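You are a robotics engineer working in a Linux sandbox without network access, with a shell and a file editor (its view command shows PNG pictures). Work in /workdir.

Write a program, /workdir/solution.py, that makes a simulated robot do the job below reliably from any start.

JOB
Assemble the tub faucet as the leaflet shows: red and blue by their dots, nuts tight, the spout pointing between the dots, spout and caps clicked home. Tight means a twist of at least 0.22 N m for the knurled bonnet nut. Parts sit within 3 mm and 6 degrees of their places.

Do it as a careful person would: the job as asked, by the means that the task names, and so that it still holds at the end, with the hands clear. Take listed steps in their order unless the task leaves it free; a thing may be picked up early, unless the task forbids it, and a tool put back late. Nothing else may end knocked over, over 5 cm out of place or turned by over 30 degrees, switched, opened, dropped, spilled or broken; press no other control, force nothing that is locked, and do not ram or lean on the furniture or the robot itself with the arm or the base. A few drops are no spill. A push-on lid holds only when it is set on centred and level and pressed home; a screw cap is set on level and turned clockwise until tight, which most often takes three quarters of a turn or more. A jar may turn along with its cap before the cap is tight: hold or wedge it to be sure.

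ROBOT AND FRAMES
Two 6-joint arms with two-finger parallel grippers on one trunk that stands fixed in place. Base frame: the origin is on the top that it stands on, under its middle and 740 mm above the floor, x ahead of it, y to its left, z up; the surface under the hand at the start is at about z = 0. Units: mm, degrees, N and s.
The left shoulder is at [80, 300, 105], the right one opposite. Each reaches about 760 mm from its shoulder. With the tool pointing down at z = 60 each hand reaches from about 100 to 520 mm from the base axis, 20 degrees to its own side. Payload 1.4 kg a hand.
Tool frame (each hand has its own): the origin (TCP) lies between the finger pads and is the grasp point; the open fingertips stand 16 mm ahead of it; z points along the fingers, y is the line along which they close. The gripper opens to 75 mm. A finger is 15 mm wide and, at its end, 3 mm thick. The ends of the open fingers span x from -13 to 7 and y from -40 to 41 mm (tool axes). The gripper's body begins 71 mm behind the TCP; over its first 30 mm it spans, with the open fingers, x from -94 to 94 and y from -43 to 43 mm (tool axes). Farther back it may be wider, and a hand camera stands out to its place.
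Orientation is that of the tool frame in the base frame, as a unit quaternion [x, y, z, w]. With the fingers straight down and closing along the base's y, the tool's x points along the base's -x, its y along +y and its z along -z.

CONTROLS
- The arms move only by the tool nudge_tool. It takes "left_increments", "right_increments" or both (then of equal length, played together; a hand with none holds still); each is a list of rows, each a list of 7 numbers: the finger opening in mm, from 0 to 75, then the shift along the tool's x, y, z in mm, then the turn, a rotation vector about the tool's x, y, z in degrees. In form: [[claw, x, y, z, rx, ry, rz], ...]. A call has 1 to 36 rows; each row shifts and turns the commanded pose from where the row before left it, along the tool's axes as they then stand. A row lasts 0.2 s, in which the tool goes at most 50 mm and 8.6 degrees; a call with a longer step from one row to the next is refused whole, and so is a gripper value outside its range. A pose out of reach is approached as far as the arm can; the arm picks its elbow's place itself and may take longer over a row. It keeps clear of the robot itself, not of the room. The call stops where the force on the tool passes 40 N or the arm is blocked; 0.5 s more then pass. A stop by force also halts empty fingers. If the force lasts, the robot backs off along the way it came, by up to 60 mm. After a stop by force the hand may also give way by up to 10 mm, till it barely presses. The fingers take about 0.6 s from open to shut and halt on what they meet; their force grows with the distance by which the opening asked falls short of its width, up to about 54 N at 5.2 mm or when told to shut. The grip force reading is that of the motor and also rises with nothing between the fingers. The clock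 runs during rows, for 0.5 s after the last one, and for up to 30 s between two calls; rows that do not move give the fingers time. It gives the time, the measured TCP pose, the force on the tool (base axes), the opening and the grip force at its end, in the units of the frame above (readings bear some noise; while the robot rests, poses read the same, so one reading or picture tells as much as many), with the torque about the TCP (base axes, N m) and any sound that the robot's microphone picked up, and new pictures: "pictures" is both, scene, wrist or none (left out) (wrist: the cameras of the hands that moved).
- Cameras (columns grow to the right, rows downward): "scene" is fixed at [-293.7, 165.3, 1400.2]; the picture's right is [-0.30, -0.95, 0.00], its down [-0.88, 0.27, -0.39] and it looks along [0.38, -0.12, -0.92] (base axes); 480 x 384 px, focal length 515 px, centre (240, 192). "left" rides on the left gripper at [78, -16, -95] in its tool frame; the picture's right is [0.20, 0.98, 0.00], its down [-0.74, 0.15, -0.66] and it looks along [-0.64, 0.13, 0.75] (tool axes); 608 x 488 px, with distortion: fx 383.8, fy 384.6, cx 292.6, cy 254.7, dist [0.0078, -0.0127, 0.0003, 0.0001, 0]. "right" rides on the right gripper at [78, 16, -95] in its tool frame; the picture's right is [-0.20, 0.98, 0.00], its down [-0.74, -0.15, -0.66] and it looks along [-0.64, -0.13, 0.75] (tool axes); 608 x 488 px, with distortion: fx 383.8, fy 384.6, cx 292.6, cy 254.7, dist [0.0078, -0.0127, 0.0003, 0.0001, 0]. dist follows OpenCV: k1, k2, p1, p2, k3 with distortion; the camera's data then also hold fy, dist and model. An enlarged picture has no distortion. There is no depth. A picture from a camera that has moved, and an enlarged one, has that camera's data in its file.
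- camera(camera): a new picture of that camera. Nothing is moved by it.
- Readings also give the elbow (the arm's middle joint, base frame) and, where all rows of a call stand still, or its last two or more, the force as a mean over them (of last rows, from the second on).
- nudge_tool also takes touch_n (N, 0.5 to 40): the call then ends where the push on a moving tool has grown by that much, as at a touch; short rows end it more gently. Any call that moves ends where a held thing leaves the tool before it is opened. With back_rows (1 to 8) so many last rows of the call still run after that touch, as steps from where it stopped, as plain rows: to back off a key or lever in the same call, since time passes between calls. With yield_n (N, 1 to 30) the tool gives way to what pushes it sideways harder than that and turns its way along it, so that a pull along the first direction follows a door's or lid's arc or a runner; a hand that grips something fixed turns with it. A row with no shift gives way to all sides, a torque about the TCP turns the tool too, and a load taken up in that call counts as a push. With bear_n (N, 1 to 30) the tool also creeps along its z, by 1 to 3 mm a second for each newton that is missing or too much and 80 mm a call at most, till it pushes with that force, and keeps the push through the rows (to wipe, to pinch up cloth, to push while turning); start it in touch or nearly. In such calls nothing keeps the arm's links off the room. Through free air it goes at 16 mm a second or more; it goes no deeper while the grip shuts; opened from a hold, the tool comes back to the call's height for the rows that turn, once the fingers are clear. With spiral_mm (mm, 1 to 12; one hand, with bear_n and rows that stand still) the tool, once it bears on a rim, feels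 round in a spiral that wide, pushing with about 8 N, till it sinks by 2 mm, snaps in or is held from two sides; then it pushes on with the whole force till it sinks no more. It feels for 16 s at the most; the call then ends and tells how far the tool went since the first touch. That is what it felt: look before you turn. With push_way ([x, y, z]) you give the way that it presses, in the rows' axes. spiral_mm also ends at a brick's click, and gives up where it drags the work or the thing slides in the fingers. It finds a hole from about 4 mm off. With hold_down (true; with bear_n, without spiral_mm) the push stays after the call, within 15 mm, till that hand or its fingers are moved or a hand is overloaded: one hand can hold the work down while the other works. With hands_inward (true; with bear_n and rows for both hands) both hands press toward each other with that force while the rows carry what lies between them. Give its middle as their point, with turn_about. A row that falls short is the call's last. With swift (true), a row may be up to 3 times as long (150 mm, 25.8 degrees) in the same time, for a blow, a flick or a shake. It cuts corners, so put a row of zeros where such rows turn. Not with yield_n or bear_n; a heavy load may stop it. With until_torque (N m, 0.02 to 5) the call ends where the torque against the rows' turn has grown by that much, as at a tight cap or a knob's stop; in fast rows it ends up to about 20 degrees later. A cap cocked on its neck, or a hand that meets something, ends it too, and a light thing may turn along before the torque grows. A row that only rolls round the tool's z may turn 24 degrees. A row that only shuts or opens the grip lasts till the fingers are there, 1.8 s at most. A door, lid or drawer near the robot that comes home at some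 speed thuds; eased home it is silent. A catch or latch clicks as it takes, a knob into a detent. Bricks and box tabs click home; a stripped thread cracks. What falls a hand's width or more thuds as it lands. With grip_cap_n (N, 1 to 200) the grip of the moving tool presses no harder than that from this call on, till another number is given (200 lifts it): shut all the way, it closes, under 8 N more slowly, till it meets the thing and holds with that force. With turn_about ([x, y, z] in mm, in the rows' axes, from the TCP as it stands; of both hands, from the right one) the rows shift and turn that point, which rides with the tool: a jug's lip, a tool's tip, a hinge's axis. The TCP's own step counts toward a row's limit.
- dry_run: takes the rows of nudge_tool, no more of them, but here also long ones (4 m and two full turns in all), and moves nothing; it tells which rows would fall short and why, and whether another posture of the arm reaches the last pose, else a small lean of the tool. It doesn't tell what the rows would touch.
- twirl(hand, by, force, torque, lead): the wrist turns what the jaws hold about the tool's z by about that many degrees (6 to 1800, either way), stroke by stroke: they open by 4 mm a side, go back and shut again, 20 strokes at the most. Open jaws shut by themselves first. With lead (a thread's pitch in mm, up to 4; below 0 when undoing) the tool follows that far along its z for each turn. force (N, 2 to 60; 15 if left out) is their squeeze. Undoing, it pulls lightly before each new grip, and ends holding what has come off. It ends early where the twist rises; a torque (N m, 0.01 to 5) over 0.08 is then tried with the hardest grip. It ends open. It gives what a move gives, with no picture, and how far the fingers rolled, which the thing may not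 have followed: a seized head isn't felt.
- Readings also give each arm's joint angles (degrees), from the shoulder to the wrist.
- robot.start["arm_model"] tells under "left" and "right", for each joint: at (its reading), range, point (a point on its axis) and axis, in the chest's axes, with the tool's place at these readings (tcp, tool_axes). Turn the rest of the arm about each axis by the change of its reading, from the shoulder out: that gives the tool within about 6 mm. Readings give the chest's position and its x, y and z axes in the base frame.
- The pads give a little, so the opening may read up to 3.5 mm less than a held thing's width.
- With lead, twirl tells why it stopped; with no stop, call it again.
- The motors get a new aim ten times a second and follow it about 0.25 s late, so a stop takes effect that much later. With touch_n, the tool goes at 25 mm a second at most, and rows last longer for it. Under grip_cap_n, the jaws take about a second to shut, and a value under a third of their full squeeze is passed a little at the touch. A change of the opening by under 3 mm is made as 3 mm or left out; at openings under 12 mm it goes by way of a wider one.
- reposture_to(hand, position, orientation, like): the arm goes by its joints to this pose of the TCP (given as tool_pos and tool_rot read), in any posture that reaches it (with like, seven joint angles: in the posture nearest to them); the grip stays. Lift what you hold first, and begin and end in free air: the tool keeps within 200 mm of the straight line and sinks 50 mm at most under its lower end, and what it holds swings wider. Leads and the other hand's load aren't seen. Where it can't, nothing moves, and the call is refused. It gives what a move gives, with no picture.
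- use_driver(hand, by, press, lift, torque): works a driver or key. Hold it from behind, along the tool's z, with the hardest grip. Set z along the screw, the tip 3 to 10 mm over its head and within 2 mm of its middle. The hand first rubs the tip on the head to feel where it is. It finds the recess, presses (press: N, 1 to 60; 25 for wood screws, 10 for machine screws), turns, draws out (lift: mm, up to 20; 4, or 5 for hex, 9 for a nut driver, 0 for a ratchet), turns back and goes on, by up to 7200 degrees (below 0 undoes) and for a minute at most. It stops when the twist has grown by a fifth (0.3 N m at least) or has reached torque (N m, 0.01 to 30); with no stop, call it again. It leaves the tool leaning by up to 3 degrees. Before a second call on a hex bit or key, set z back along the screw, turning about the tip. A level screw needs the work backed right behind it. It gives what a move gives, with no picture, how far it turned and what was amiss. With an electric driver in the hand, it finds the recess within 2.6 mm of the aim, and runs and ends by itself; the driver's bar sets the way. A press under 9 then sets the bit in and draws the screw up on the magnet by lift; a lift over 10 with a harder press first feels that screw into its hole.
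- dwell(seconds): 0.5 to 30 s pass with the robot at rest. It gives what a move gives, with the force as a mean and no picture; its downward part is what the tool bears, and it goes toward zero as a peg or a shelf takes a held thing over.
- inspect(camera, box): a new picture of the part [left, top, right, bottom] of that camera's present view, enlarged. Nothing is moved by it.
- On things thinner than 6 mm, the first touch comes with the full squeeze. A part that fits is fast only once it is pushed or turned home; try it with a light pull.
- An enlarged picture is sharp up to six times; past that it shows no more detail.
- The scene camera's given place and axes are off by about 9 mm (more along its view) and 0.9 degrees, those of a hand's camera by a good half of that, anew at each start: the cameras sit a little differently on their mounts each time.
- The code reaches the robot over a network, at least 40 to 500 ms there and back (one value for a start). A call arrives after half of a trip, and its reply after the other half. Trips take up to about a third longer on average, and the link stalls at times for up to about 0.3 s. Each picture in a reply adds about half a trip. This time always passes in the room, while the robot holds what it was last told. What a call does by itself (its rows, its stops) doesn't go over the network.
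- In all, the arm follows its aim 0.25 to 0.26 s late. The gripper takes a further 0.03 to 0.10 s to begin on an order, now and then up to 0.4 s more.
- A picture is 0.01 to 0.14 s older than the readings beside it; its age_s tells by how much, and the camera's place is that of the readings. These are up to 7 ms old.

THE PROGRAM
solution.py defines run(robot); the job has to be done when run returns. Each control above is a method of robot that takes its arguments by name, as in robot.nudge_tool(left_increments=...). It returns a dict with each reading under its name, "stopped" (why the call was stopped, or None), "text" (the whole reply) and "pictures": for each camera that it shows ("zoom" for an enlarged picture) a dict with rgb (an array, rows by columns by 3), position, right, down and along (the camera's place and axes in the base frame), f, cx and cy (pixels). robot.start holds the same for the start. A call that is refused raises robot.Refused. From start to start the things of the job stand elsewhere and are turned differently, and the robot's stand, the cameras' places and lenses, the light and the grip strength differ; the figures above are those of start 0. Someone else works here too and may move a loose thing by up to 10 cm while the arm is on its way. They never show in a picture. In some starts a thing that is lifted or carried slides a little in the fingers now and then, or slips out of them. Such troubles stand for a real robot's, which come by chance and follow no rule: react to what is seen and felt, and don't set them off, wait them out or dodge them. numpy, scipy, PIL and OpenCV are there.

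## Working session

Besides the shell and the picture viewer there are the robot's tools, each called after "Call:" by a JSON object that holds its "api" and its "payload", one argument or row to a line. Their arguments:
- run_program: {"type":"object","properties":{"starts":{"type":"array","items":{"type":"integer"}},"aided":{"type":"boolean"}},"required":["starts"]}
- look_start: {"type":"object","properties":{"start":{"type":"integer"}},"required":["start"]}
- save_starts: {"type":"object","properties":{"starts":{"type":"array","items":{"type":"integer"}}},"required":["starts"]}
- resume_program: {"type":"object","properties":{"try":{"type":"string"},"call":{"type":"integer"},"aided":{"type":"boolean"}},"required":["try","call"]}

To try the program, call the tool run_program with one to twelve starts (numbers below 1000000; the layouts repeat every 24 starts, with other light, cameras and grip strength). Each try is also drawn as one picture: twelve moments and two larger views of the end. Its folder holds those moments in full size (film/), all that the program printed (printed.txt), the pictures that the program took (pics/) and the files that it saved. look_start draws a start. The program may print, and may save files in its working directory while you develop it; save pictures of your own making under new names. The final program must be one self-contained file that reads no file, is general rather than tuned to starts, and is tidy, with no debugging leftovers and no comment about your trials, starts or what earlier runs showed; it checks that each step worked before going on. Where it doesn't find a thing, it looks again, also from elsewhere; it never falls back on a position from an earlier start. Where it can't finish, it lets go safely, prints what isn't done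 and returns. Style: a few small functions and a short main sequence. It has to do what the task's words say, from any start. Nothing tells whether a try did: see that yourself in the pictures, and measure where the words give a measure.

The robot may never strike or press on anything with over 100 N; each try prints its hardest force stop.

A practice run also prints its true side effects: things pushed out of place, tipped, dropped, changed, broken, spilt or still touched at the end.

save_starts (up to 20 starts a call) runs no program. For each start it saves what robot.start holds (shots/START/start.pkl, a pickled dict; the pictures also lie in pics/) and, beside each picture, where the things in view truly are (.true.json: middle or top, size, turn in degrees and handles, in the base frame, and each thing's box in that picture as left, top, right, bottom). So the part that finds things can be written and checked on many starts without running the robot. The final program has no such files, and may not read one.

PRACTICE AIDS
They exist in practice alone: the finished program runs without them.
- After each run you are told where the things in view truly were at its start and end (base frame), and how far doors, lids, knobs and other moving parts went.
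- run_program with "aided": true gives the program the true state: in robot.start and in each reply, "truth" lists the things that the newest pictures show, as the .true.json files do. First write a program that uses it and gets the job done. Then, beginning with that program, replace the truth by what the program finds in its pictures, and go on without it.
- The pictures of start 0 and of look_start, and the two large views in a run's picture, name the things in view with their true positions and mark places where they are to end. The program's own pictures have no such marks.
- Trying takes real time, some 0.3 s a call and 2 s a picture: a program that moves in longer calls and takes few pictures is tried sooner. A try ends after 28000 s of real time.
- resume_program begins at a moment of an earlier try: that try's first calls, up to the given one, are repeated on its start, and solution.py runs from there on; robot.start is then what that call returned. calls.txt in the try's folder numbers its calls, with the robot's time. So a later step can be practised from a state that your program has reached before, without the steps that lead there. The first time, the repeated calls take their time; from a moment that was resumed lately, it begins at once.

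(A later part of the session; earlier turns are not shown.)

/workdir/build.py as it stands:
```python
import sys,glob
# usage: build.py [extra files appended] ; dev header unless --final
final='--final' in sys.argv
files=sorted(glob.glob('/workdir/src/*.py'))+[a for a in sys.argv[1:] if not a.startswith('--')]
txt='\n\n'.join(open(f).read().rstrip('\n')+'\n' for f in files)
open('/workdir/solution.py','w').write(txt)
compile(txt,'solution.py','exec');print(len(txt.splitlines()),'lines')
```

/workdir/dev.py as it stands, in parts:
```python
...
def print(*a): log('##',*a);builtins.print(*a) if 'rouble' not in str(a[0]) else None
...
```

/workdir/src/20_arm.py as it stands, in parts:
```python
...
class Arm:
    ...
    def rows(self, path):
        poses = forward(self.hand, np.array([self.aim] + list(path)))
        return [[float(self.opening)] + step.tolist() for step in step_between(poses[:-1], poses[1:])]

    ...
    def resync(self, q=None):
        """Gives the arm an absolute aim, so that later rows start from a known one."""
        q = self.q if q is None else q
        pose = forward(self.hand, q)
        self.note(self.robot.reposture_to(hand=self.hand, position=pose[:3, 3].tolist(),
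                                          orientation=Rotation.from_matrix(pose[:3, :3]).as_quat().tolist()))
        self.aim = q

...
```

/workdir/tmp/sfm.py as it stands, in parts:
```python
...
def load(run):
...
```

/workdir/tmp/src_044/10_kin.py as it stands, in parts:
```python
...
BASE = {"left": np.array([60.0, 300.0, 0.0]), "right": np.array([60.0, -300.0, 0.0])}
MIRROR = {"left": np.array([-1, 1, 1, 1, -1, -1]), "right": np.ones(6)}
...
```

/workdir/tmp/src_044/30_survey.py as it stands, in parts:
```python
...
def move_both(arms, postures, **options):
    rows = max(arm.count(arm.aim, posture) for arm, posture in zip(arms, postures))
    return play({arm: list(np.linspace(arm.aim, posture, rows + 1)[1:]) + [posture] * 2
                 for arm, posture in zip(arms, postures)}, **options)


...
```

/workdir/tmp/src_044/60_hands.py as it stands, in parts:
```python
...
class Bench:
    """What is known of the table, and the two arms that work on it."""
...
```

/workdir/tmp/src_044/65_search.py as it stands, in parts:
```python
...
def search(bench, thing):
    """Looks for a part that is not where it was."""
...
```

Call:
{"api": "run_program", "payload": {
  "starts": [200,201,202,203,204,205,206,207,208,209]
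}}

```text
start 200: the program ran to its end; ended at 2133 s after 940 calls; force stops 0; side effects: none; picture: runs/044_start200/film.png
truly, at the start (base frame, mm): faucet deck plate middle [291.0, 324.0, 43.0], turned 38.0 degrees; valve cartridge middle [776.0, 401.0, 41.0], turned -63.0 degrees; valve cover middle [573.0, 220.0, 21.0], turned 163.0 degrees; crystal knob middle [276.0, -193.0, 18.0], turned 84.0 degrees; valve cartridge middle [545.0, 146.0, 41.0], turned 79.0 degrees; valve cover middle [390.0, 126.0, 21.0], turned 3.0 degrees; spout flange middle [364.0, -46.0, 6.0], turned -172.0 degrees; knurled bonnet nut middle [199.0, 35.0, 11.0], turned -151.0 degrees; index cap middle [194.0, -78.0, 7.0], turned -150.0 degrees; knurled bonnet nut middle [181.0, -137.0, 11.0], turned -138.0 degrees; index cap middle [246.0, -98.0, 7.0], turned 98.0 degrees; arched spout middle [645.0, 482.0, 80.0], turned -140.0 degrees; diverter button middle [613.0, 300.0, 9.0], turned -30.0 degrees; spout holder middle [645.0, 482.0, 44.0], turned -140.0 degrees; leaflet middle [693.0, -12.0, 133.0], turned -135.0 degrees
truly, at the end (base frame, mm): faucet deck plate middle [290.0, 325.0, 43.0], turned 38.0 degrees; valve cover middle [380.0, 395.0, 67.0], turned -171.0 degrees; crystal knob middle [200.0, 254.0, 105.0], turned 129.0 degrees; crystal knob middle [381.0, 395.0, 105.0], turned -3.0 degrees; spout flange middle [283.0, 335.0, 52.0], turned -111.0 degrees; index cap middle [200.0, 254.0, 130.0], turned -88.0 degrees; index cap middle [381.0, 395.0, 130.0], turned -176.0 degrees; arched spout middle [319.0, 289.0, 118.0], turned 38.0 degrees; diverter button middle [327.0, 279.0, 178.0], turned -27.0 degrees
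trouble: the red knob is no longer where it was
The faucet is assembled.

start 201: the program ran to its end; ended at 1827 s after 827 calls; force stops 0; side effects: none; picture: runs/044_start201/film.png
truly, at the start (base frame, mm): faucet deck plate middle [283.0, 110.0, 43.0], turned 177.0 degrees; valve cover middle [555.0, -164.0, 21.0], turned -115.0 degrees; crystal knob middle [264.0, 259.0, 18.0], turned 18.0 degrees; valve cartridge middle [228.0, 434.0, 41.0], turned -88.0 degrees; valve cover middle [131.0, -205.0, 21.0], turned 62.0 degrees; crystal knob middle [378.0, -219.0, 18.0], turned 78.0 degrees; spout flange middle [108.0, -61.0, 6.0], turned -22.0 degrees; knurled bonnet nut middle [222.0, -57.0, 11.0], turned -150.0 degrees; index cap middle [223.0, -135.0, 7.0], turned -71.0 degrees; knurled bonnet nut middle [290.0, -286.0, 11.0], turned -77.0 degrees; index cap middle [259.0, -203.0, 7.0], turned -39.0 degrees; arched spout middle [354.0, 519.0, 80.0], turned -94.0 degrees; diverter button middle [203.0, 546.0, 9.0], turned -155.0 degrees; spout holder middle [354.0, 519.0, 44.0], turned -94.0 degrees; leaflet middle [596.0, 117.0, 133.0], turned -91.0 degrees
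truly, at the end (base frame, mm): faucet deck plate middle [283.0, 110.0, 43.0], turned 177.0 degrees; valve cover middle [398.0, 105.0, 67.0], turned -129.0 degrees; crystal knob middle [398.0, 105.0, 105.0], turned -130.0 degrees; valve cover middle [168.0, 115.0, 67.0], turned -13.0 degrees; crystal knob middle [168.0, 115.0, 105.0], turned 148.0 degrees; spout flange middle [282.0, 98.0, 52.0], turned -13.0 degrees; index cap middle [397.0, 104.0, 130.0], turned -26.0 degrees; knurled bonnet nut middle [398.0, 104.0, 69.0], turned -98.0 degrees; index cap middle [168.0, 115.0, 130.0], turned -30.0 degrees; arched spout middle [283.0, 155.0, 118.0], turned 179.0 degrees; diverter button middle [283.0, 168.0, 178.0], turned 110.0 degrees; spout holder middle [354.0, 520.0, 44.0], turned -94.0 degrees
trouble: the red nut is no longer where it was
The faucet is assembled.

start 202: the program ran to its end; ended at 1935 s after 804 calls; force stops 0; side effects: none; picture: runs/044_start202/film.png
truly, at the start (base frame, mm): faucet deck plate middle [311.0, 142.0, 43.0], turned 155.0 degrees; valve cartridge middle [261.0, 318.0, 41.0], turned 154.0 degrees; valve cover middle [349.0, -338.0, 21.0], turned -57.0 degrees; valve cartridge middle [392.0, 635.0, 41.0], turned -6.0 degrees; valve cover middle [136.0, -193.0, 21.0], turned -43.0 degrees; spout flange middle [121.0, -41.0, 6.0], turned -172.0 degrees; knurled bonnet nut middle [305.0, -50.0, 11.0], turned -81.0 degrees; knurled bonnet nut middle [428.0, -185.0, 11.0], turned 179.0 degrees; arched spout middle [345.0, 497.0, 80.0], turned -92.0 degrees; diverter button middle [243.0, 369.0, 9.0], turned -115.0 degrees; spout holder middle [345.0, 497.0, 44.0], turned -92.0 degrees; leaflet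 middle [650.0, 279.0, 133.0], turned -91.0 degrees
truly, at the end (base frame, mm): faucet deck plate middle [310.0, 143.0, 43.0], turned 155.0 degrees; valve cover middle [416.0, 95.0, 67.0], turned 61.0 degrees; crystal knob middle [206.0, 191.0, 105.0], turned 1.0 degrees; valve cover middle [206.0, 191.0, 67.0], turned 100.0 degrees; crystal knob middle [415.0, 95.0, 105.0], turned -89.0 degrees; spout flange middle [305.0, 132.0, 52.0], turned 175.0 degrees; index cap middle [206.0, 191.0, 130.0], turned 147.0 degrees; arched spout middle [331.0, 183.0, 118.0], turned 154.0 degrees; diverter button middle [336.0, 194.0, 178.0], turned 3.0 degrees; spout holder middle [345.0, 497.0, 44.0], turned -92.0 degrees
The faucet is assembled.

start 203: the program ran to its end; ended at 1686 s after 792 calls; force stops 0; side effects: none; picture: runs/044_start203/film.png
truly, at the start (base frame, mm): faucet deck plate middle [283.0, 33.0, 43.0], turned 144.0 degrees; valve cartridge middle [499.0, 180.0, 41.0], turned -99.0 degrees; valve cover middle [189.0, -443.0, 21.0], turned -98.0 degrees; crystal knob middle [424.0, -497.0, 18.0], turned 73.0 degrees; valve cartridge middle [538.0, 473.0, 41.0], turned 33.0 degrees; valve cover middle [365.0, -234.0, 21.0], turned -170.0 degrees; crystal knob middle [139.0, -220.0, 18.0], turned 21.0 degrees; spout flange middle [253.0, -351.0, 6.0], turned -96.0 degrees; index cap middle [269.0, -451.0, 7.0], turned -61.0 degrees; knurled bonnet nut middle [430.0, -389.0, 11.0], turned 10.0 degrees; index cap middle [315.0, -296.0, 7.0], turned -154.0 degrees; arched spout middle [374.0, 328.0, 80.0], turned -83.0 degrees; diverter button middle [149.0, 350.0, 9.0], turned 17.0 degrees; spout holder middle [374.0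, 328.0, 44.0], turned -83.0 degrees; leaflet middle [639.0, 29.0, 133.0], turned -88.0 degrees
truly, at the end (base frame, mm): faucet deck plate middle [282.0, 33.0, 43.0], turned 144.0 degrees; valve cover middle [188.0, 100.0, 67.0], turned -93.0 degrees; crystal knob middle [189.0, 100.0, 105.0], turned 179.0 degrees; valve cover middle [375.0, -35.0, 67.0], turned -146.0 degrees; crystal knob middle [376.0, -35.0, 105.0], turned -59.0 degrees; index cap middle [189.0, 100.0, 130.0], turned -34.0 degrees; arched spout middle [308.0, 70.0, 118.0], turned 145.0 degrees; diverter button middle [316.0, 80.0, 178.0], turned 42.0 degrees; spout holder middle [374.0, 328.0, 44.0], turned -83.0 degrees
The faucet is assembled.

start 204: the program ran to its end; ended at 2315 s after 1061 calls; force stops 0; side effects: none; picture: runs/044_start204/film.png
truly, at the start (base frame, mm): faucet deck plate middle [320.0, 218.0, 43.0], turned -93.0 degrees; valve cartridge middle [418.0, 285.0, 41.0], turned -35.0 degrees; valve cover middle [438.0, 144.0, 21.0], turned 88.0 degrees; crystal knob middle [134.0, 95.0, 18.0], turned 179.0 degrees; valve cartridge middle [456.0, 401.0, 41.0], turned 42.0 degrees; valve cover middle [549.0, -103.0, 21.0], turned -159.0 degrees; crystal knob middle [392.0, -187.0, 18.0], turned -26.0 degrees; spout flange middle [548.0, -214.0, 6.0], turned 42.0 degrees; knurled bonnet nut middle [279.0, -93.0, 11.0], turned -115.0 degrees; index cap middle [165.0, -214.0, 7.0], turned -56.0 degrees; knurled bonnet nut middle [357.0, -71.0, 11.0], turned -81.0 degrees; index cap middle [374.0, -130.0, 7.0], turned -53.0 degrees; arched spout middle [375.0, 567.0, 80.0], turned -98.0 degrees; diverter button middle [170.0, 199.0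, 9.0], turned 86.0 degrees; leaflet middle [604.0, 201.0, 133.0], turned -86.0 degrees; spout holder middle [375.0, 567.0, 44.0], turned -98.0 degrees
truly, at the end (base frame, mm): faucet deck plate middle [320.0, 218.0, 43.0], turned -93.0 degrees; valve cover middle [325.0, 332.0, 67.0], turned 113.0 degrees; crystal knob middle [326.0, 333.0, 105.0], turned -94.0 degrees; valve cover middle [313.0, 104.0, 67.0], turned -120.0 degrees; crystal knob middle [314.0, 103.0, 105.0], turned 147.0 degrees; spout flange middle [332.0, 218.0, 52.0], turned 141.0 degrees; index cap middle [326.0, 333.0, 130.0], turned 79.0 degrees; index cap middle [314.0, 103.0, 130.0], turned -38.0 degrees; arched spout middle [275.0, 221.0, 118.0], turned -94.0 degrees; diverter button middle [262.0, 222.0, 178.0], turned -54.0 degrees; spout holder middle [376.0, 567.0, 44.0], turned -97.0 degrees
trouble: the red nut is no longer where it was
trouble: a move was stopped (stopped in row 6 (right hand): the held thing left the tool; the commanded pose is now the measured one)
trouble: the spout does not go home
The faucet is assembled.

start 205: the program ran to its end; ended at 1590 s after 790 calls; force stops 0; side effects: none; picture: runs/044_start205/film.png
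truly, at the start (base frame, mm): faucet deck plate middle [290.0, 274.0, 43.0], turned -44.0 degrees; valve cover middle [524.0, -49.0, 21.0], turned -174.0 degrees; crystal knob middle [322.0, -99.0, 18.0], turned 9.0 degrees; valve cartridge middle [491.0, 697.0, 41.0], turned 88.0 degrees; valve cover middle [94.0, -99.0, 21.0], turned 165.0 degrees; crystal knob middle [215.0, -14.0, 18.0], turned -75.0 degrees; spout flange middle [427.0, 6.0, 6.0], turned -12.0 degrees; knurled bonnet nut middle [283.0, 63.0, 11.0], turned 60.0 degrees; index cap middle [152.0, -12.0, 7.0], turned -84.0 degrees; knurled bonnet nut middle [412.0, -78.0, 11.0], turned -111.0 degrees; index cap middle [217.0, 67.0, 7.0], turned -108.0 degrees; arched spout middle [372.0, 630.0, 80.0], turned -90.0 degrees; diverter button middle [339.0, 495.0, 9.0], turned -175.0 degrees; leaflet middle [632.0, 416.0, 133.0], turned -96.0 degrees; spout holder middle [373.0, 630.0, 44.0], turned -90.0 degrees
truly, at the end (base frame, mm): faucet deck plate middle [289.0, 274.0, 43.0], turned -44.0 degrees; valve cover middle [371.0, 193.0, 67.0], turned -158.0 degrees; crystal knob middle [207.0, 354.0, 105.0], turned 109.0 degrees; valve cover middle [206.0, 354.0, 67.0], turned -71.0 degrees; crystal knob middle [372.0, 194.0, 105.0], turned -35.0 degrees; spout flange middle [297.0, 282.0, 52.0], turned 15.0 degrees; index cap middle [207.0, 354.0, 130.0], turned 3.0 degrees; arched spout middle [257.0, 242.0, 118.0], turned -45.0 degrees; diverter button middle [248.0, 233.0, 178.0], turned 140.0 degrees; spout holder middle [372.0, 630.0, 44.0], turned -90.0 degrees
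The faucet is assembled.

start 206: the program ran to its end; ended at 1548 s after 751 calls; force stops 0; side effects: none; picture: runs/044_start206/film.png
truly, at the start (base frame, mm): faucet deck plate middle [239.0, 103.0, 43.0], turned -4.0 degrees; valve cartridge middle [449.0, 211.0, 41.0], turned 92.0 degrees; valve cover middle [154.0, -104.0, 21.0], turned 98.0 degrees; crystal knob middle [421.0, -7.0, 18.0], turned 95.0 degrees; valve cartridge middle [381.0, 238.0, 41.0], turned 163.0 degrees; valve cover middle [242.0, -278.0, 21.0], turned -99.0 degrees; crystal knob middle [442.0, -418.0, 18.0], turned -4.0 degrees; spout flange middle [425.0, -154.0, 6.0], turned 9.0 degrees; knurled bonnet nut middle [347.0, -128.0, 11.0], turned -74.0 degrees; index cap middle [351.0, -315.0, 7.0], turned -90.0 degrees; knurled bonnet nut middle [314.0, -366.0, 11.0], turned -108.0 degrees; index cap middle [338.0, -262.0, 7.0], turned 81.0 degrees; arched spout middle [240.0, 406.0, 80.0], turned -114.0 degrees; diverter button middle [261.0, 238.0, 9.0], turned -93.0 degrees; spout holder middle [240.0, 406.0, 44.0], turned -114.0 degrees; leaflet middle [643.0, 39.0, 133.0], turned -89.0 degrees
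truly, at the end (base frame, mm): faucet deck plate middle [239.0, 103.0, 43.0], turned -4.0 degrees; valve cover middle [124.0, 111.0, 67.0], turned 105.0 degrees; crystal knob middle [124.0, 110.0, 105.0], turned 56.0 degrees; valve cover middle [353.0, 95.0, 67.0], turned 136.0 degrees; crystal knob middle [354.0, 95.0, 105.0], turned 65.0 degrees; spout flange middle [240.0, 114.0, 52.0], turned 54.0 degrees; index cap middle [124.0, 110.0, 130.0], turned -10.0 degrees; index cap middle [354.0, 95.0, 130.0], turned -175.0 degrees; arched spout middle [236.0, 56.0, 117.0], turned -4.0 degrees; diverter button middle [235.0, 43.0, 177.0], turned -12.0 degrees; spout holder middle [240.0, 406.0, 44.0], turned -114.0 degrees
The faucet is assembled.

start 207: the program ran to its end; ended at 1715 s after 838 calls; force stops 0; side effects: none; picture: runs/044_start207/film.png
truly, at the start (base frame, mm): faucet deck plate middle [314.0, 29.0, 43.0], turned 153.0 degrees; valve cartridge middle [461.0, 192.0, 41.0], turned -6.0 degrees; valve cover middle [517.0, -343.0, 21.0], turned 0.0 degrees; crystal knob middle [254.0, -354.0, 18.0], turned -9.0 degrees; valve cover middle [214.0, -518.0, 21.0], turned 23.0 degrees; crystal knob middle [431.0, -184.0, 18.0], turned 151.0 degrees; spout flange middle [324.0, -180.0, 6.0], turned -101.0 degrees; knurled bonnet nut middle [232.0, -215.0, 11.0], turned -84.0 degrees; index cap middle [266.0, -414.0, 7.0], turned -123.0 degrees; knurled bonnet nut middle [385.0, -327.0, 11.0], turned 50.0 degrees; index cap middle [259.0, -155.0, 7.0], turned -15.0 degrees; arched spout middle [291.0, 356.0, 80.0], turned -99.0 degrees; diverter button middle [365.0, 222.0, 9.0], turned -115.0 degrees; spout holder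 middle [291.0, 356.0, 44.0], turned -99.0 degrees; leaflet middle [640.0, -15.0, 133.0], turned -88.0 degrees
truly, at the end (base frame, mm): faucet deck plate middle [314.0, 29.0, 43.0], turned 153.0 degrees; valve cover middle [415.0, -23.0, 67.0], turned 45.0 degrees; crystal knob middle [416.0, -23.0, 105.0], turned -48.0 degrees; valve cover middle [211.0, 81.0, 67.0], turned 141.0 degrees; crystal knob middle [212.0, 82.0, 105.0], turned -157.0 degrees; spout flange middle [309.0, 19.0, 52.0], turned -111.0 degrees; index cap middle [416.0, -23.0, 130.0], turned 18.0 degrees; arched spout middle [334.0, 70.0, 118.0], turned 154.0 degrees; diverter button middle [339.0, 82.0, 178.0], turned -81.0 degrees; spout holder middle [291.0, 356.0, 44.0], turned -99.0 degrees
trouble: a move was stopped (stopped in row 15 (right hand): the held thing left the tool; the commanded pose is now the measured one)
The faucet is assembled.

start 208: the program ran to its end; ended at 1836 s after 770 calls; force stops 0; side effects: none; picture: runs/044_start208/film.png
truly, at the start (base frame, mm): faucet deck plate middle [309.0, 224.0, 43.0], turned -89.0 degrees; valve cartridge middle [175.0, 126.0, 41.0], turned 155.0 degrees; valve cover middle [346.0, -59.0, 21.0], turned 34.0 degrees; crystal knob middle [247.0, -283.0, 18.0], turned 177.0 degrees; valve cartridge middle [508.0, 415.0, 41.0], turned 20.0 degrees; valve cover middle [444.0, -188.0, 21.0], turned 169.0 degrees; crystal knob middle [171.0, -162.0, 18.0], turned 160.0 degrees; spout flange middle [189.0, 54.0, 6.0], turned 118.0 degrees; knurled bonnet nut middle [178.0, -46.0, 11.0], turned -74.0 degrees; index cap middle [300.0, -184.0, 7.0], turned -57.0 degrees; knurled bonnet nut middle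 [446.0, -103.0, 11.0], turned -109.0 degrees; index cap middle [265.0, -60.0, 7.0], turned 5.0 degrees; arched spout middle [339.0, 571.0, 80.0], turned -93.0 degrees; diverter button middle [447.0, 304.0, 9.0], turned 145.0 degrees; leaflet middle [642.0, 196.0, 133.0], turned -91.0 degrees; spout holder middle [339.0, 571.0, 44.0], turned -93.0 degrees
truly, at the end (base frame, mm): faucet deck plate middle [309.0, 224.0, 43.0], turned -89.0 degrees; valve cover middle [310.0, 110.0, 67.0], turned 39.0 degrees; crystal knob middle [311.0, 109.0, 105.0], turned 112.0 degrees; valve cover middle [305.0, 339.0, 67.0], turned -89.0 degrees; crystal knob middle [306.0, 340.0, 105.0], turned -125.0 degrees; spout flange middle [320.0, 225.0, 52.0], turned -176.0 degrees; index cap middle [306.0, 340.0, 130.0], turned 13.0 degrees; index cap middle [311.0, 110.0, 130.0], turned 23.0 degrees; arched spout middle [262.0, 223.0, 117.0], turned -89.0 degrees; diverter button middle [249.0, 222.0, 177.0], turned 165.0 degrees; spout holder middle [339.0, 571.0, 44.0], turned -93.0 degrees
The faucet is assembled.

start 209: the program ran to its end; ended at 1503 s after 743 calls; force stops 0; side effects: none; picture: runs/044_start209/film.png
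truly, at the start (base frame, mm): faucet deck plate middle [250.0, -68.0, 43.0], turned 172.0 degrees; valve cartridge middle [208.0, 399.0, 41.0], turned -29.0 degrees; valve cover middle [477.0, -220.0, 21.0], turned -168.0 degrees; crystal knob middle [302.0, 69.0, 18.0], turned -127.0 degrees; valve cartridge middle [153.0, 152.0, 41.0], turned 84.0 degrees; valve cover middle [439.0, -329.0, 21.0], turned -174.0 degrees; crystal knob middle [258.0, -354.0, 18.0], turned 140.0 degrees; spout flange middle [413.0, -474.0, 6.0], turned -115.0 degrees; knurled bonnet nut middle [279.0, -223.0, 11.0], turned -117.0 degrees; index cap middle [175.0, -366.0, 7.0], turned 34.0 degrees; knurled bonnet nut middle [334.0, -444.0, 11.0], turned -108.0 degrees; index cap middle [348.0, -279.0, 7.0], turned -37.0 degrees; arched spout middle [360.0, 245.0, 80.0], turned -90.0 degrees; diverter button middle [142.0, 66.0, 9.0], turned -67.0 degrees; spout holder middle [360.0, 251.0, 44.0], turned -96.0 degrees; leaflet middle [645.0, 69.0, 133.0], turned -92.0 degrees
truly, at the end (base frame, mm): faucet deck plate middle [250.0, -69.0, 43.0], turned 172.0 degrees; valve cover middle [135.0, -54.0, 67.0], turned -93.0 degrees; crystal knob middle [136.0, -53.0, 105.0], turned -72.0 degrees; spout flange middle [248.0, -81.0, 52.0], turned -27.0 degrees; arched spout middle [256.0, -24.0, 118.0], turned 172.0 degrees; spout holder middle [360.0, 251.0, 44.0], turned -96.0 degrees
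The faucet is assembled.
```

View /workdir/runs/044_start209/film.png

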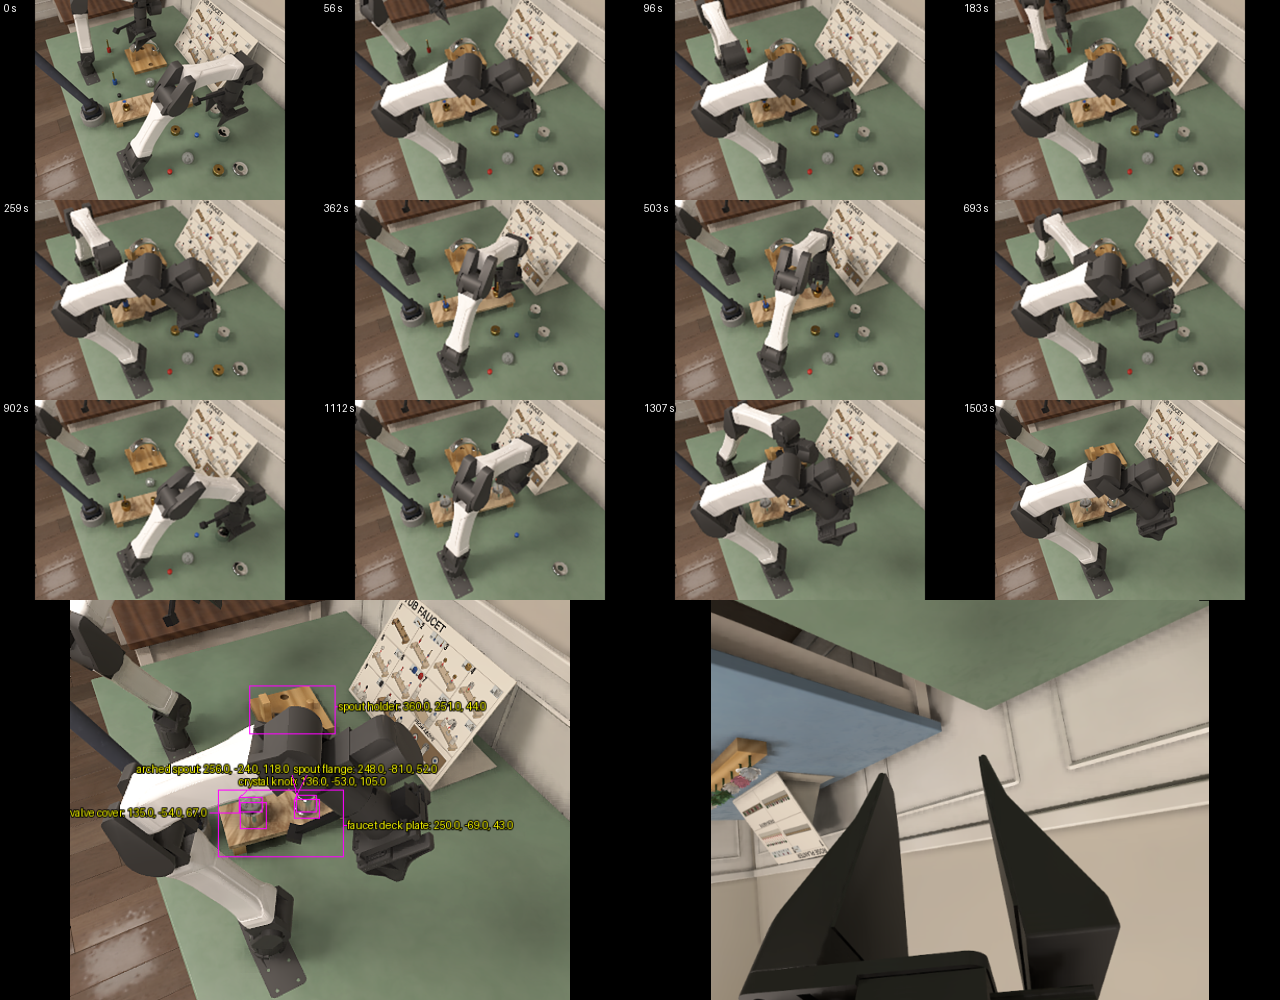

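```bash
cd /workdir; ls runs/044_start209 runs/044_start209/film; ls runs/044_start209/pics | tail -8; tail -5 runs/044_start209/calls.txt | cut -c1-300
```

```text
runs/044_start209:
calls.txt
film
film.png
pics
printed.txt
solution.py

runs/044_start209/film:
00_0s.png
01_56s.png
02_96s.png
03_183s.png
04_259s.png
05_362s.png
06_503s.png
07_693s.png
08_902s.png
09_1112s.png
10_1307s.png
11_1503s.png
771_right.json
771_right.png
783_right.json
783_right.png
784_right.json
784_right.png
786_right.json
786_right.png
739 1491.0 s nudge_tool
740 1492.4 s nudge_tool
741 1493.8 s nudge_tool
742 1496.0 s nudge_tool
743 1502.7 s nudge_tool
```

```bash
cd /workdir && cat > tmp/endv.py <<'EOF'
import sys,glob,json,re,cv2,numpy as np
# usage: endv.py RUN start:x,y,yaw ...   shows, for both valves, the latest pictures that hold cap and dot
run=sys.argv[1];rows=[]
for arg in sys.argv[2:]:
    s,p=arg.split(':');x,y,yaw=map(float,p.split(','));c,n=np.cos(np.radians(yaw)),np.sin(np.radians(yaw))
    W=lambda u,v,z:np.array([x+c*u-n*v,y+n*u+c*v,z])
    fs=sorted(glob.glob(f'/workdir/runs/{run}_start{s}/pics/*.json'),key=lambda f:int(re.search(r'/(\d+)_\w+\.json',f).group(1)))[-24:]
    row=[]
    for u in(-115,115):
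        got=[]
        for k,f in enumerate(fs):
            j=json.load(open(f));j=j.get('camera',j)
            R=np.array([j['right'],j['down'],j['along']]);P=(np.array([W(u,0,137),W(u,-42,46),W(u,0,46)])-j['position'])@R.T
            px=P[:,:2]/P[:,2:]*j['f']+[j['cx'],j['cy']]
            if (P[:,2]>40).all() and (px>15).all() and (px<[593,473]).all(): got.append((f,px,(j['position']-W(u,0,0))@[n,-c,0]>-60,px[:,1].max()<300))
        got=sorted(got,key=lambda g:(g[2]+0)*2+g[3])[-2:]
        for f,px,*_ in got:
            im=cv2.imread(f[:-5]+'.png');m=(px.min(0)+px.max(0))/2;h=max(np.ptp(px,axis=0).max()*0.5+35,55)
            t=cv2.warpAffine(im,np.array([[80/h,0,80-m[0]*80/h],[0,80/h,80-m[1]*80/h]]),(160,160));t=np.ascontiguousarray(t[::-1,::-1]);cv2.putText(t,s+'AB'[u>0],(2,12),0,.45,(0,255,255),1);row.append(t)
        row+=[np.zeros((160,160,3),np.uint8)]*(2-len(got))
    rows.append(np.hstack(row))
rows+=[np.zeros_like(rows[0])]*(len(rows)%2)
cv2.imwrite('/workdir/tmp/endv.png',np.vstack([np.hstack(rows[k:k+2]) for k in range(0,len(rows),2)]))
EOF
cat runs/044_start209/pics/786_right.json | head -c 600; python3 tmp/endv.py 044 200:290,325,38 201:283,110,177 202:310,143,155 203:282,33,144 204:320,218,-93 205:289,274,-44 206:239,103,-4 207:314,29,153 208:309,224,-89 209:250,-69,172
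```

```text
{"position": [171.6, -77.3, 280.6], "right": [-0.6519, 0.7531, 0.0882], "down": [0.4091, 0.2515, 0.8772], "along": [0.6384, 0.6079, -0.4721], "f": 383.8, "cx": 292.6, "cy": 254.7, "fy": 384.6, "dist": [0.0078, -0.0127, 0.0003, 0.0001, 0], "model": "radial", "age_s": 0.035}
```

View /workdir/tmp/endv.png

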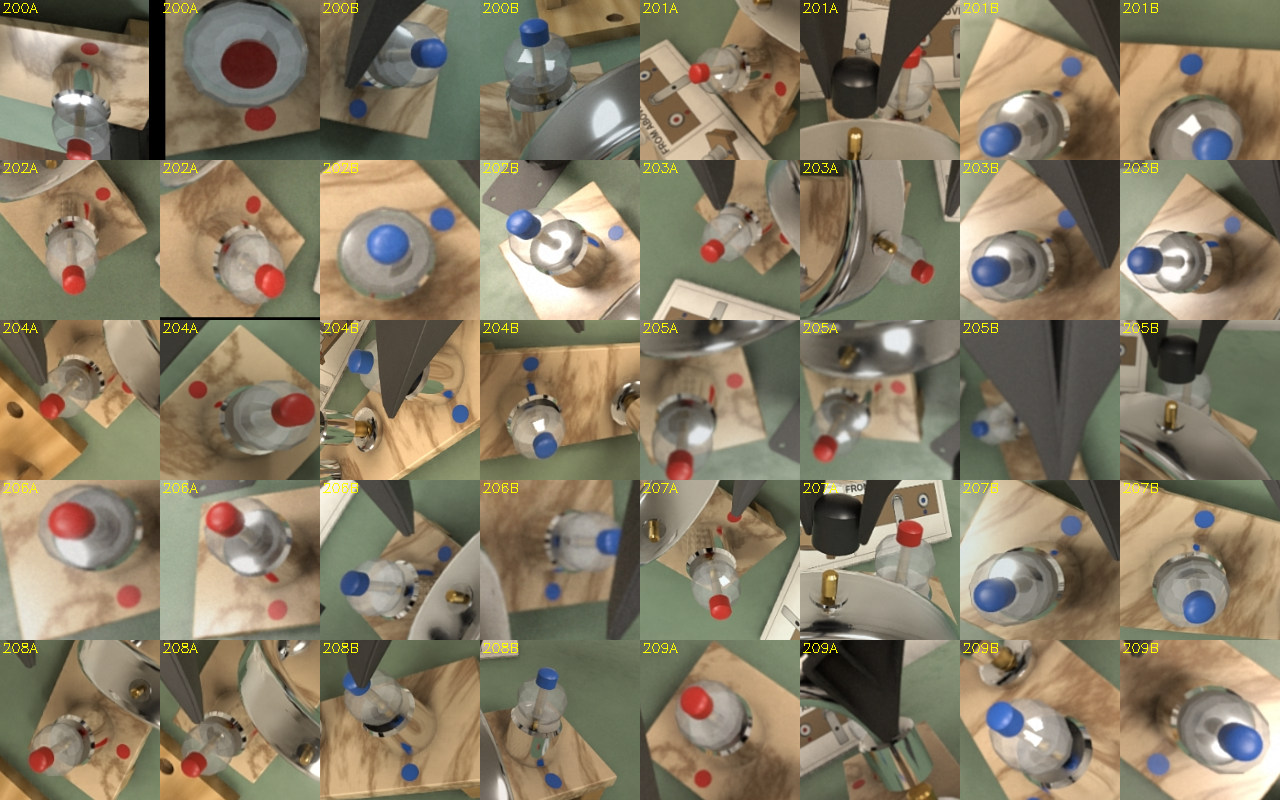

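```bash
cd /workdir && cat > exp_end.py <<'EOF'
import numpy as np
def run(robot):
    seen={}
    def note(o):
        for t in o.get('truth') or []: seen[(t['name'],tuple(round(c/8) for c in t['centre'][:2]))]=(t['centre'],t['tilt'])
    note(robot.start);note(robot.camera(camera='scene'))
    for h,s in(('left',1),('right',-1)):
        note(robot.reposture_to(hand=h,position=[200,s*560,300],orientation=[-s*.5,.866,0,0]))
    note(robot.camera(camera='scene'))
    for k,v in sorted(seen.items()): print(k[0],*v)
EOF
cp exp_end.py solution.py; tail -1 runs/044_start203/calls.txt
```

```text
792 1685.9 s nudge_tool
```

Call:
{"api": "resume_program", "payload": {
  "try": "044_start209",
  "call": 743,
  "aided": true
}}

```text
start 209: the program crashed; ended at 1503 s after 2 calls; force stops 0; side effects: none; picture: runs/045_start209/film.png
truly, at the start (base frame, mm): faucet deck plate middle [250.0, -68.0, 43.0], turned 172.0 degrees; valve cartridge middle [208.0, 399.0, 41.0], turned -29.0 degrees; valve cover middle [477.0, -220.0, 21.0], turned -168.0 degrees; crystal knob middle [302.0, 69.0, 18.0], turned -127.0 degrees; valve cartridge middle [153.0, 152.0, 41.0], turned 84.0 degrees; valve cover middle [439.0, -329.0, 21.0], turned -174.0 degrees; crystal knob middle [258.0, -354.0, 18.0], turned 140.0 degrees; spout flange middle [413.0, -474.0, 6.0], turned -115.0 degrees; knurled bonnet nut middle [279.0, -223.0, 11.0], turned -117.0 degrees; index cap middle [175.0, -366.0, 7.0], turned 34.0 degrees; knurled bonnet nut middle [334.0, -444.0, 11.0], turned -108.0 degrees; index cap middle [348.0, -279.0, 7.0], turned -37.0 degrees; arched spout middle [360.0, 245.0, 80.0], turned -90.0 degrees; diverter button middle [142.0, 66.0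, 9.0], turned -67.0 degrees; spout holder middle [360.0, 251.0, 44.0], turned -96.0 degrees; leaflet middle [645.0, 69.0, 133.0], turned -92.0 degrees
truly, at the end (base frame, mm): faucet deck plate middle [250.0, -69.0, 43.0], turned 172.0 degrees; valve cartridge middle [364.0, -84.0, 90.0], turned -48.0 degrees; crystal knob middle [364.0, -84.0, 105.0], turned -147.0 degrees; valve cover middle [135.0, -54.0, 67.0], turned -93.0 degrees; crystal knob middle [136.0, -53.0, 105.0], turned -72.0 degrees; spout flange middle [248.0, -81.0, 52.0], turned -27.0 degrees; arched spout middle [256.0, -24.0, 118.0], turned 172.0 degrees; spout holder middle [360.0, 251.0, 44.0], turned -96.0 degrees
Traceback (most recent call last):
  File "solution.py", line 8, in run
    note(robot.reposture_to(hand=h,position=[200,s*560,300],orientation=[-s*.5,.866,0,0]))
         ~~~~~~~~~~~~~~~~~~^^^^^^^^^^^^^^^^^^^^^^^^^^^^^^^^^^^^^^^^^^^^^^^^^^^^^^^^^^^^^^
Refused: it found no way there; nothing moved
```

```bash
cd /workdir && cat > exp_end.py <<'EOF'
def run(robot):
    s=robot.start;s['pictures']={h:robot.camera(camera=h)['pictures'][h] for h in BASE}
    b=Bench(robot)
    move_both(b.arms,[a.q+np.array([-40,0,0,0,0,0])*MIRROR[a.hand] for a in b.arms])
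    for t in robot.camera(camera='scene')['truth']: print(t['name'],t['centre'],t['tilt'])
EOF
python3 build.py exp_end.py
```

```text
2243 lines
```

Call:
{"api": "resume_program", "payload": {
  "try": "044_start209",
  "call": 743,
  "aided": true
}}

```text
start 209: the program ran to its end; ended at 1505 s after 4 calls; force stops 0; side effects: none; picture: runs/046_start209/film.png
truly, at the start (base frame, mm): faucet deck plate middle [250.0, -68.0, 43.0], turned 172.0 degrees; valve cartridge middle [208.0, 399.0, 41.0], turned -29.0 degrees; valve cover middle [477.0, -220.0, 21.0], turned -168.0 degrees; crystal knob middle [302.0, 69.0, 18.0], turned -127.0 degrees; valve cartridge middle [153.0, 152.0, 41.0], turned 84.0 degrees; valve cover middle [439.0, -329.0, 21.0], turned -174.0 degrees; crystal knob middle [258.0, -354.0, 18.0], turned 140.0 degrees; spout flange middle [413.0, -474.0, 6.0], turned -115.0 degrees; knurled bonnet nut middle [279.0, -223.0, 11.0], turned -117.0 degrees; index cap middle [175.0, -366.0, 7.0], turned 34.0 degrees; knurled bonnet nut middle [334.0, -444.0, 11.0], turned -108.0 degrees; index cap middle [348.0, -279.0, 7.0], turned -37.0 degrees; arched spout middle [360.0, 245.0, 80.0], turned -90.0 degrees; diverter button middle [142.0, 66.0, 9.0], turned -67.0 degrees; spout holder middle [360.0, 251.0, 44.0], turned -96.0 degrees; leaflet middle [645.0, 69.0, 133.0], turned -92.0 degrees
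truly, at the end (base frame, mm): faucet deck plate middle [250.0, -69.0, 43.0], turned 172.0 degrees; valve cover middle [364.0, -85.0, 67.0], turned -139.0 degrees; crystal knob middle [364.0, -84.0, 105.0], turned -147.0 degrees; valve cover middle [135.0, -54.0, 67.0], turned -93.0 degrees; index cap middle [364.0, -84.0, 130.0], turned 26.0 degrees; arched spout middle [256.0, -24.0, 118.0], turned 172.0 degrees; spout holder middle [360.0, 251.0, 44.0], turned -96.0 degrees
faucet deck plate [250.0, -69.0, 43.0] 0
valve cover [364.0, -85.0, 67.0] 0
crystal knob [364.0, -84.0, 105.0] 1
valve cover [135.0, -54.0, 67.0] 0
index cap [364.0, -84.0, 130.0] 0
arched spout [256.0, -24.0, 118.0] 0
spout holder [360.0, 251.0, 44.0] 0
```

```bash
cd /workdir; python3 - <<'EOF'
import glob,cv2,numpy as np,re
fs=sorted(glob.glob('/workdir/runs/044_start203/pics/*.png'),key=lambda f:int(re.search(r'/(\d+)_\w+\.png',f).group(1)))[-15:-3]
ims=[cv2.resize(cv2.imread(f)[::-1,::-1],(304,244)) for f in fs]
cv2.imwrite('/workdir/tmp/a.png',np.vstack([np.hstack(ims[k:k+4]) for k in(0,4,8)]))
EOF
```

```text
(no output)
```

View /workdir/tmp/a.png

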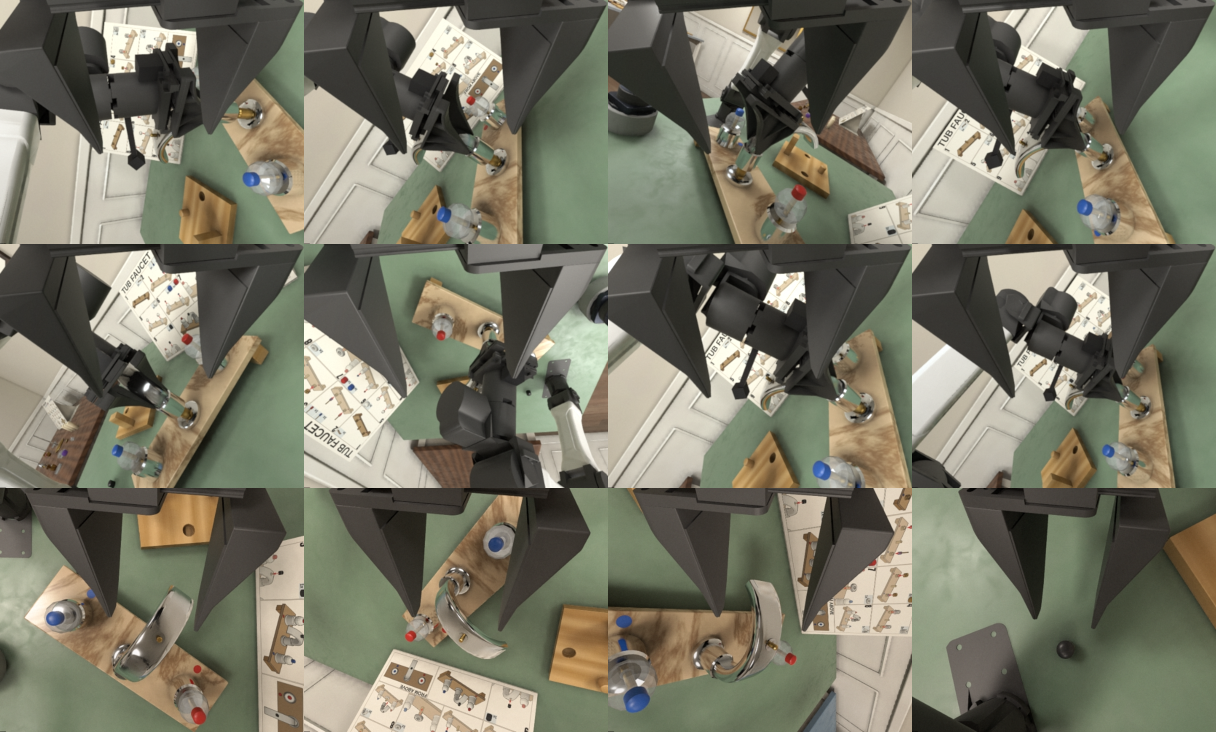

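```bash
cd /workdir && cat > exp_end.py <<'EOF'
def run(robot):
    s=robot.start;s['pictures']={h:robot.camera(camera=h)['pictures'][h] for h in BASE}
    b=Bench(robot)
    r=move_both(b.arms,[b.arms[0].q,np.array([48,-38,102,81,7,84.])],pictures='both')
    for t in r['truth']: print(t['name'],t['centre'],t['tilt'])
EOF
python3 build.py exp_end.py
```

```text
2243 lines
```

Call:
{"api": "resume_program", "payload": {
  "try": "044_start209",
  "call": 743,
  "aided": true
}}

```text
start 209: the program ran to its end; ended at 1506 s after 3 calls; force stops 0; side effects: none; picture: runs/047_start209/film.png
truly, at the start (base frame, mm): faucet deck plate middle [250.0, -68.0, 43.0], turned 172.0 degrees; valve cartridge middle [208.0, 399.0, 41.0], turned -29.0 degrees; valve cover middle [477.0, -220.0, 21.0], turned -168.0 degrees; crystal knob middle [302.0, 69.0, 18.0], turned -127.0 degrees; valve cartridge middle [153.0, 152.0, 41.0], turned 84.0 degrees; valve cover middle [439.0, -329.0, 21.0], turned -174.0 degrees; crystal knob middle [258.0, -354.0, 18.0], turned 140.0 degrees; spout flange middle [413.0, -474.0, 6.0], turned -115.0 degrees; knurled bonnet nut middle [279.0, -223.0, 11.0], turned -117.0 degrees; index cap middle [175.0, -366.0, 7.0], turned 34.0 degrees; knurled bonnet nut middle [334.0, -444.0, 11.0], turned -108.0 degrees; index cap middle [348.0, -279.0, 7.0], turned -37.0 degrees; arched spout middle [360.0, 245.0, 80.0], turned -90.0 degrees; diverter button middle [142.0, 66.0, 9.0], turned -67.0 degrees; spout holder middle [360.0, 251.0, 44.0], turned -96.0 degrees; leaflet middle [645.0, 69.0, 133.0], turned -92.0 degrees
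truly, at the end (base frame, mm): faucet deck plate middle [250.0, -69.0, 43.0], turned 172.0 degrees; valve cover middle [364.0, -85.0, 67.0], turned -139.0 degrees; crystal knob middle [364.0, -84.0, 105.0], turned -147.0 degrees; valve cover middle [135.0, -54.0, 67.0], turned -93.0 degrees; crystal knob middle [136.0, -53.0, 105.0], turned -72.0 degrees; spout flange middle [248.0, -81.0, 52.0], turned -27.0 degrees; index cap middle [364.0, -84.0, 130.0], turned 26.0 degrees; arched spout middle [256.0, -24.0, 118.0], turned 172.0 degrees; spout holder middle [360.0, 251.0, 44.0], turned -96.0 degrees
faucet deck plate [250.0, -69.0, 43.0] 0
valve cover [364.0, -85.0, 67.0] 0
crystal knob [364.0, -84.0, 105.0] 1
valve cover [135.0, -54.0, 67.0] 0
crystal knob [136.0, -53.0, 105.0] 1
spout flange [248.0, -81.0, 52.0] 0
index cap [364.0, -84.0, 130.0] 0
arched spout [256.0, -24.0, 118.0] 0
spout holder [360.0, 251.0, 44.0] 0
```

```bash
cd /workdir && ls runs/047_start209/pics runs/046_start209/pics; python3 - <<'EOF'
import glob,cv2,numpy as np,re
fs=sorted(glob.glob('/workdir/runs/047_start209/pics/*right.png'))[-1:]+sorted(glob.glob('/workdir/runs/047_start209/pics/*scene.png'))[-1:]+sorted(glob.glob('/workdir/runs/044_start209/pics/7*.png'))[-2:]
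ims=[cv2.resize(cv2.imread(f),(608,488)) for f in fs]
cv2.imwrite('/workdir/tmp/a.png',np.vstack([np.hstack(ims[k:k+2]) for k in(0,2)]))
EOF
```

```text
runs/046_start209/pics:
804_left.json
804_left.png
805_right.json
805_right.png
807_scene.json
807_scene.png

runs/047_start209/pics:
804_left.json
804_left.png
805_right.json
805_right.png
806_left.json
806_left.png
806_right.json
806_right.png
806_scene.json
806_scene.png
```

View /workdir/tmp/a.png

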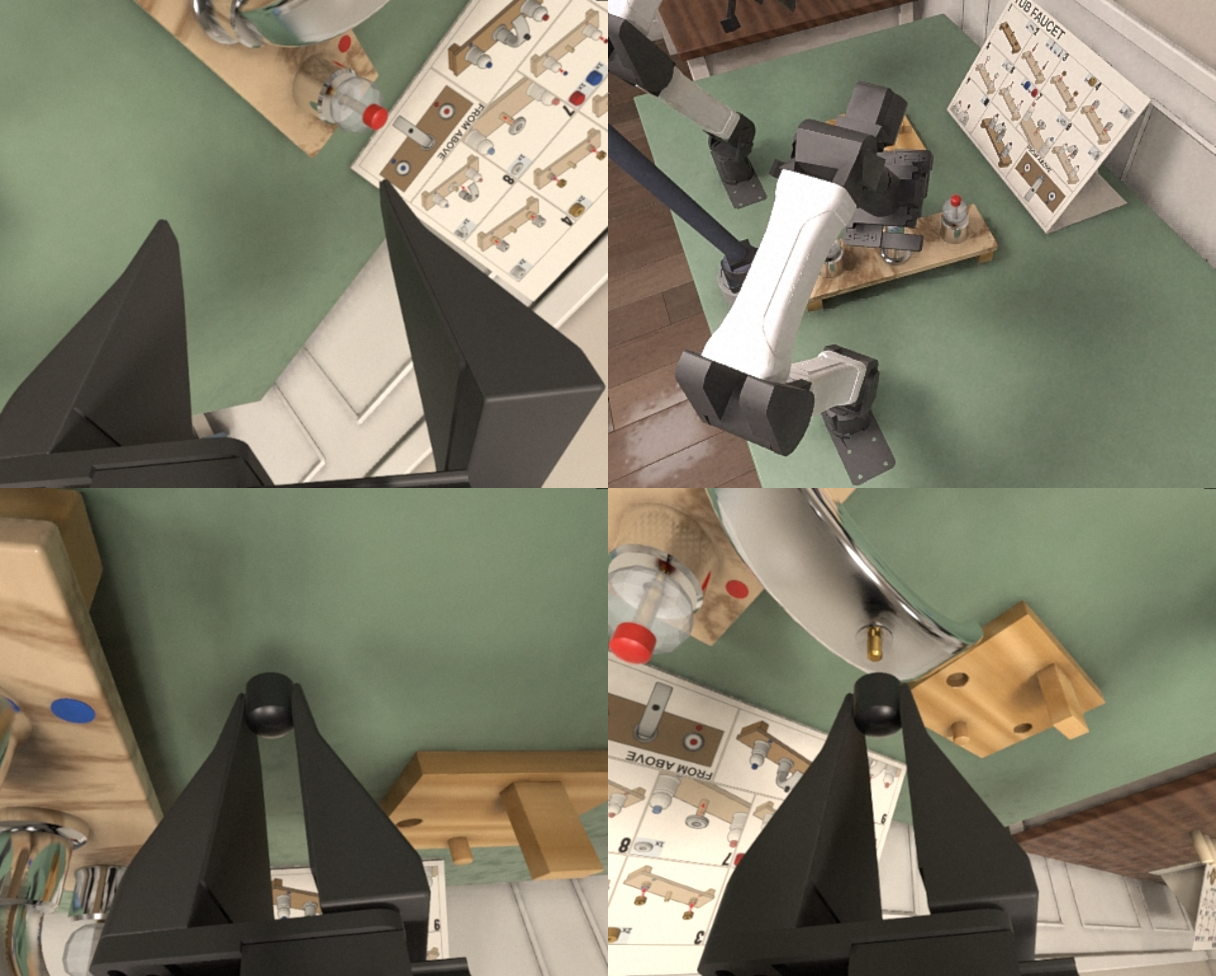

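```bash
cd /workdir && cat > exp_end.py <<'EOF'
def run(robot):
    s=robot.start;s['pictures']={h:robot.camera(camera=h)['pictures'][h] for h in BASE}
    b=Bench(robot)
    for q in([25,-30,105,70,10,-20],[46,-25,105,80,10,0],[-70,0,80,75,0,0]):
        r=move_both(b.arms,[b.arms[0].q,np.array(q,float)],pictures='both')
        print([(t['name'],t['centre'],t['tilt']) for t in r['truth'] if 'cap' in t['name'] or 'button' in t['name']])
EOF
python3 build.py exp_end.py
```

```text
2244 lines
```

Call:
{"api": "resume_program", "payload": {
  "try": "044_start209",
  "call": 743,
  "aided": true
}}

```text
start 209: the program ran to its end; ended at 1512 s after 5 calls; force stops 0; side effects: none; picture: runs/048_start209/film.png
truly, at the start (base frame, mm): faucet deck plate middle [250.0, -68.0, 43.0], turned 172.0 degrees; valve cartridge middle [208.0, 399.0, 41.0], turned -29.0 degrees; valve cover middle [477.0, -220.0, 21.0], turned -168.0 degrees; crystal knob middle [302.0, 69.0, 18.0], turned -127.0 degrees; valve cartridge middle [153.0, 152.0, 41.0], turned 84.0 degrees; valve cover middle [439.0, -329.0, 21.0], turned -174.0 degrees; crystal knob middle [258.0, -354.0, 18.0], turned 140.0 degrees; spout flange middle [413.0, -474.0, 6.0], turned -115.0 degrees; knurled bonnet nut middle [279.0, -223.0, 11.0], turned -117.0 degrees; index cap middle [175.0, -366.0, 7.0], turned 34.0 degrees; knurled bonnet nut middle [334.0, -444.0, 11.0], turned -108.0 degrees; index cap middle [348.0, -279.0, 7.0], turned -37.0 degrees; arched spout middle [360.0, 245.0, 80.0], turned -90.0 degrees; diverter button middle [142.0, 66.0, 9.0], turned -67.0 degrees; spout holder middle [360.0, 251.0, 44.0], turned -96.0 degrees; leaflet middle [645.0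, 69.0, 133.0], turned -92.0 degrees
truly, at the end (base frame, mm): faucet deck plate middle [250.0, -69.0, 43.0], turned 172.0 degrees; valve cover middle [364.0, -85.0, 67.0], turned -139.0 degrees; crystal knob middle [364.0, -84.0, 105.0], turned -147.0 degrees; index cap middle [364.0, -84.0, 130.0], turned 26.0 degrees; arched spout middle [256.0, -24.0, 118.0], turned 172.0 degrees; diverter button middle [258.0, -11.0, 178.0], turned -27.0 degrees; spout holder middle [360.0, 251.0, 44.0], turned -96.0 degrees
[('index cap', [364.0, -84.0, 130.0], 0)]
[('index cap', [364.0, -84.0, 130.0], 0)]
[('index cap', [364.0, -84.0, 130.0], 0), ('diverter button', [258.0, -11.0, 178.0], 0)]
```

```bash
cd /workdir && rm -rf runs/044_start*/pics && python3 build.py dev.py
```

```text
2371 lines
```

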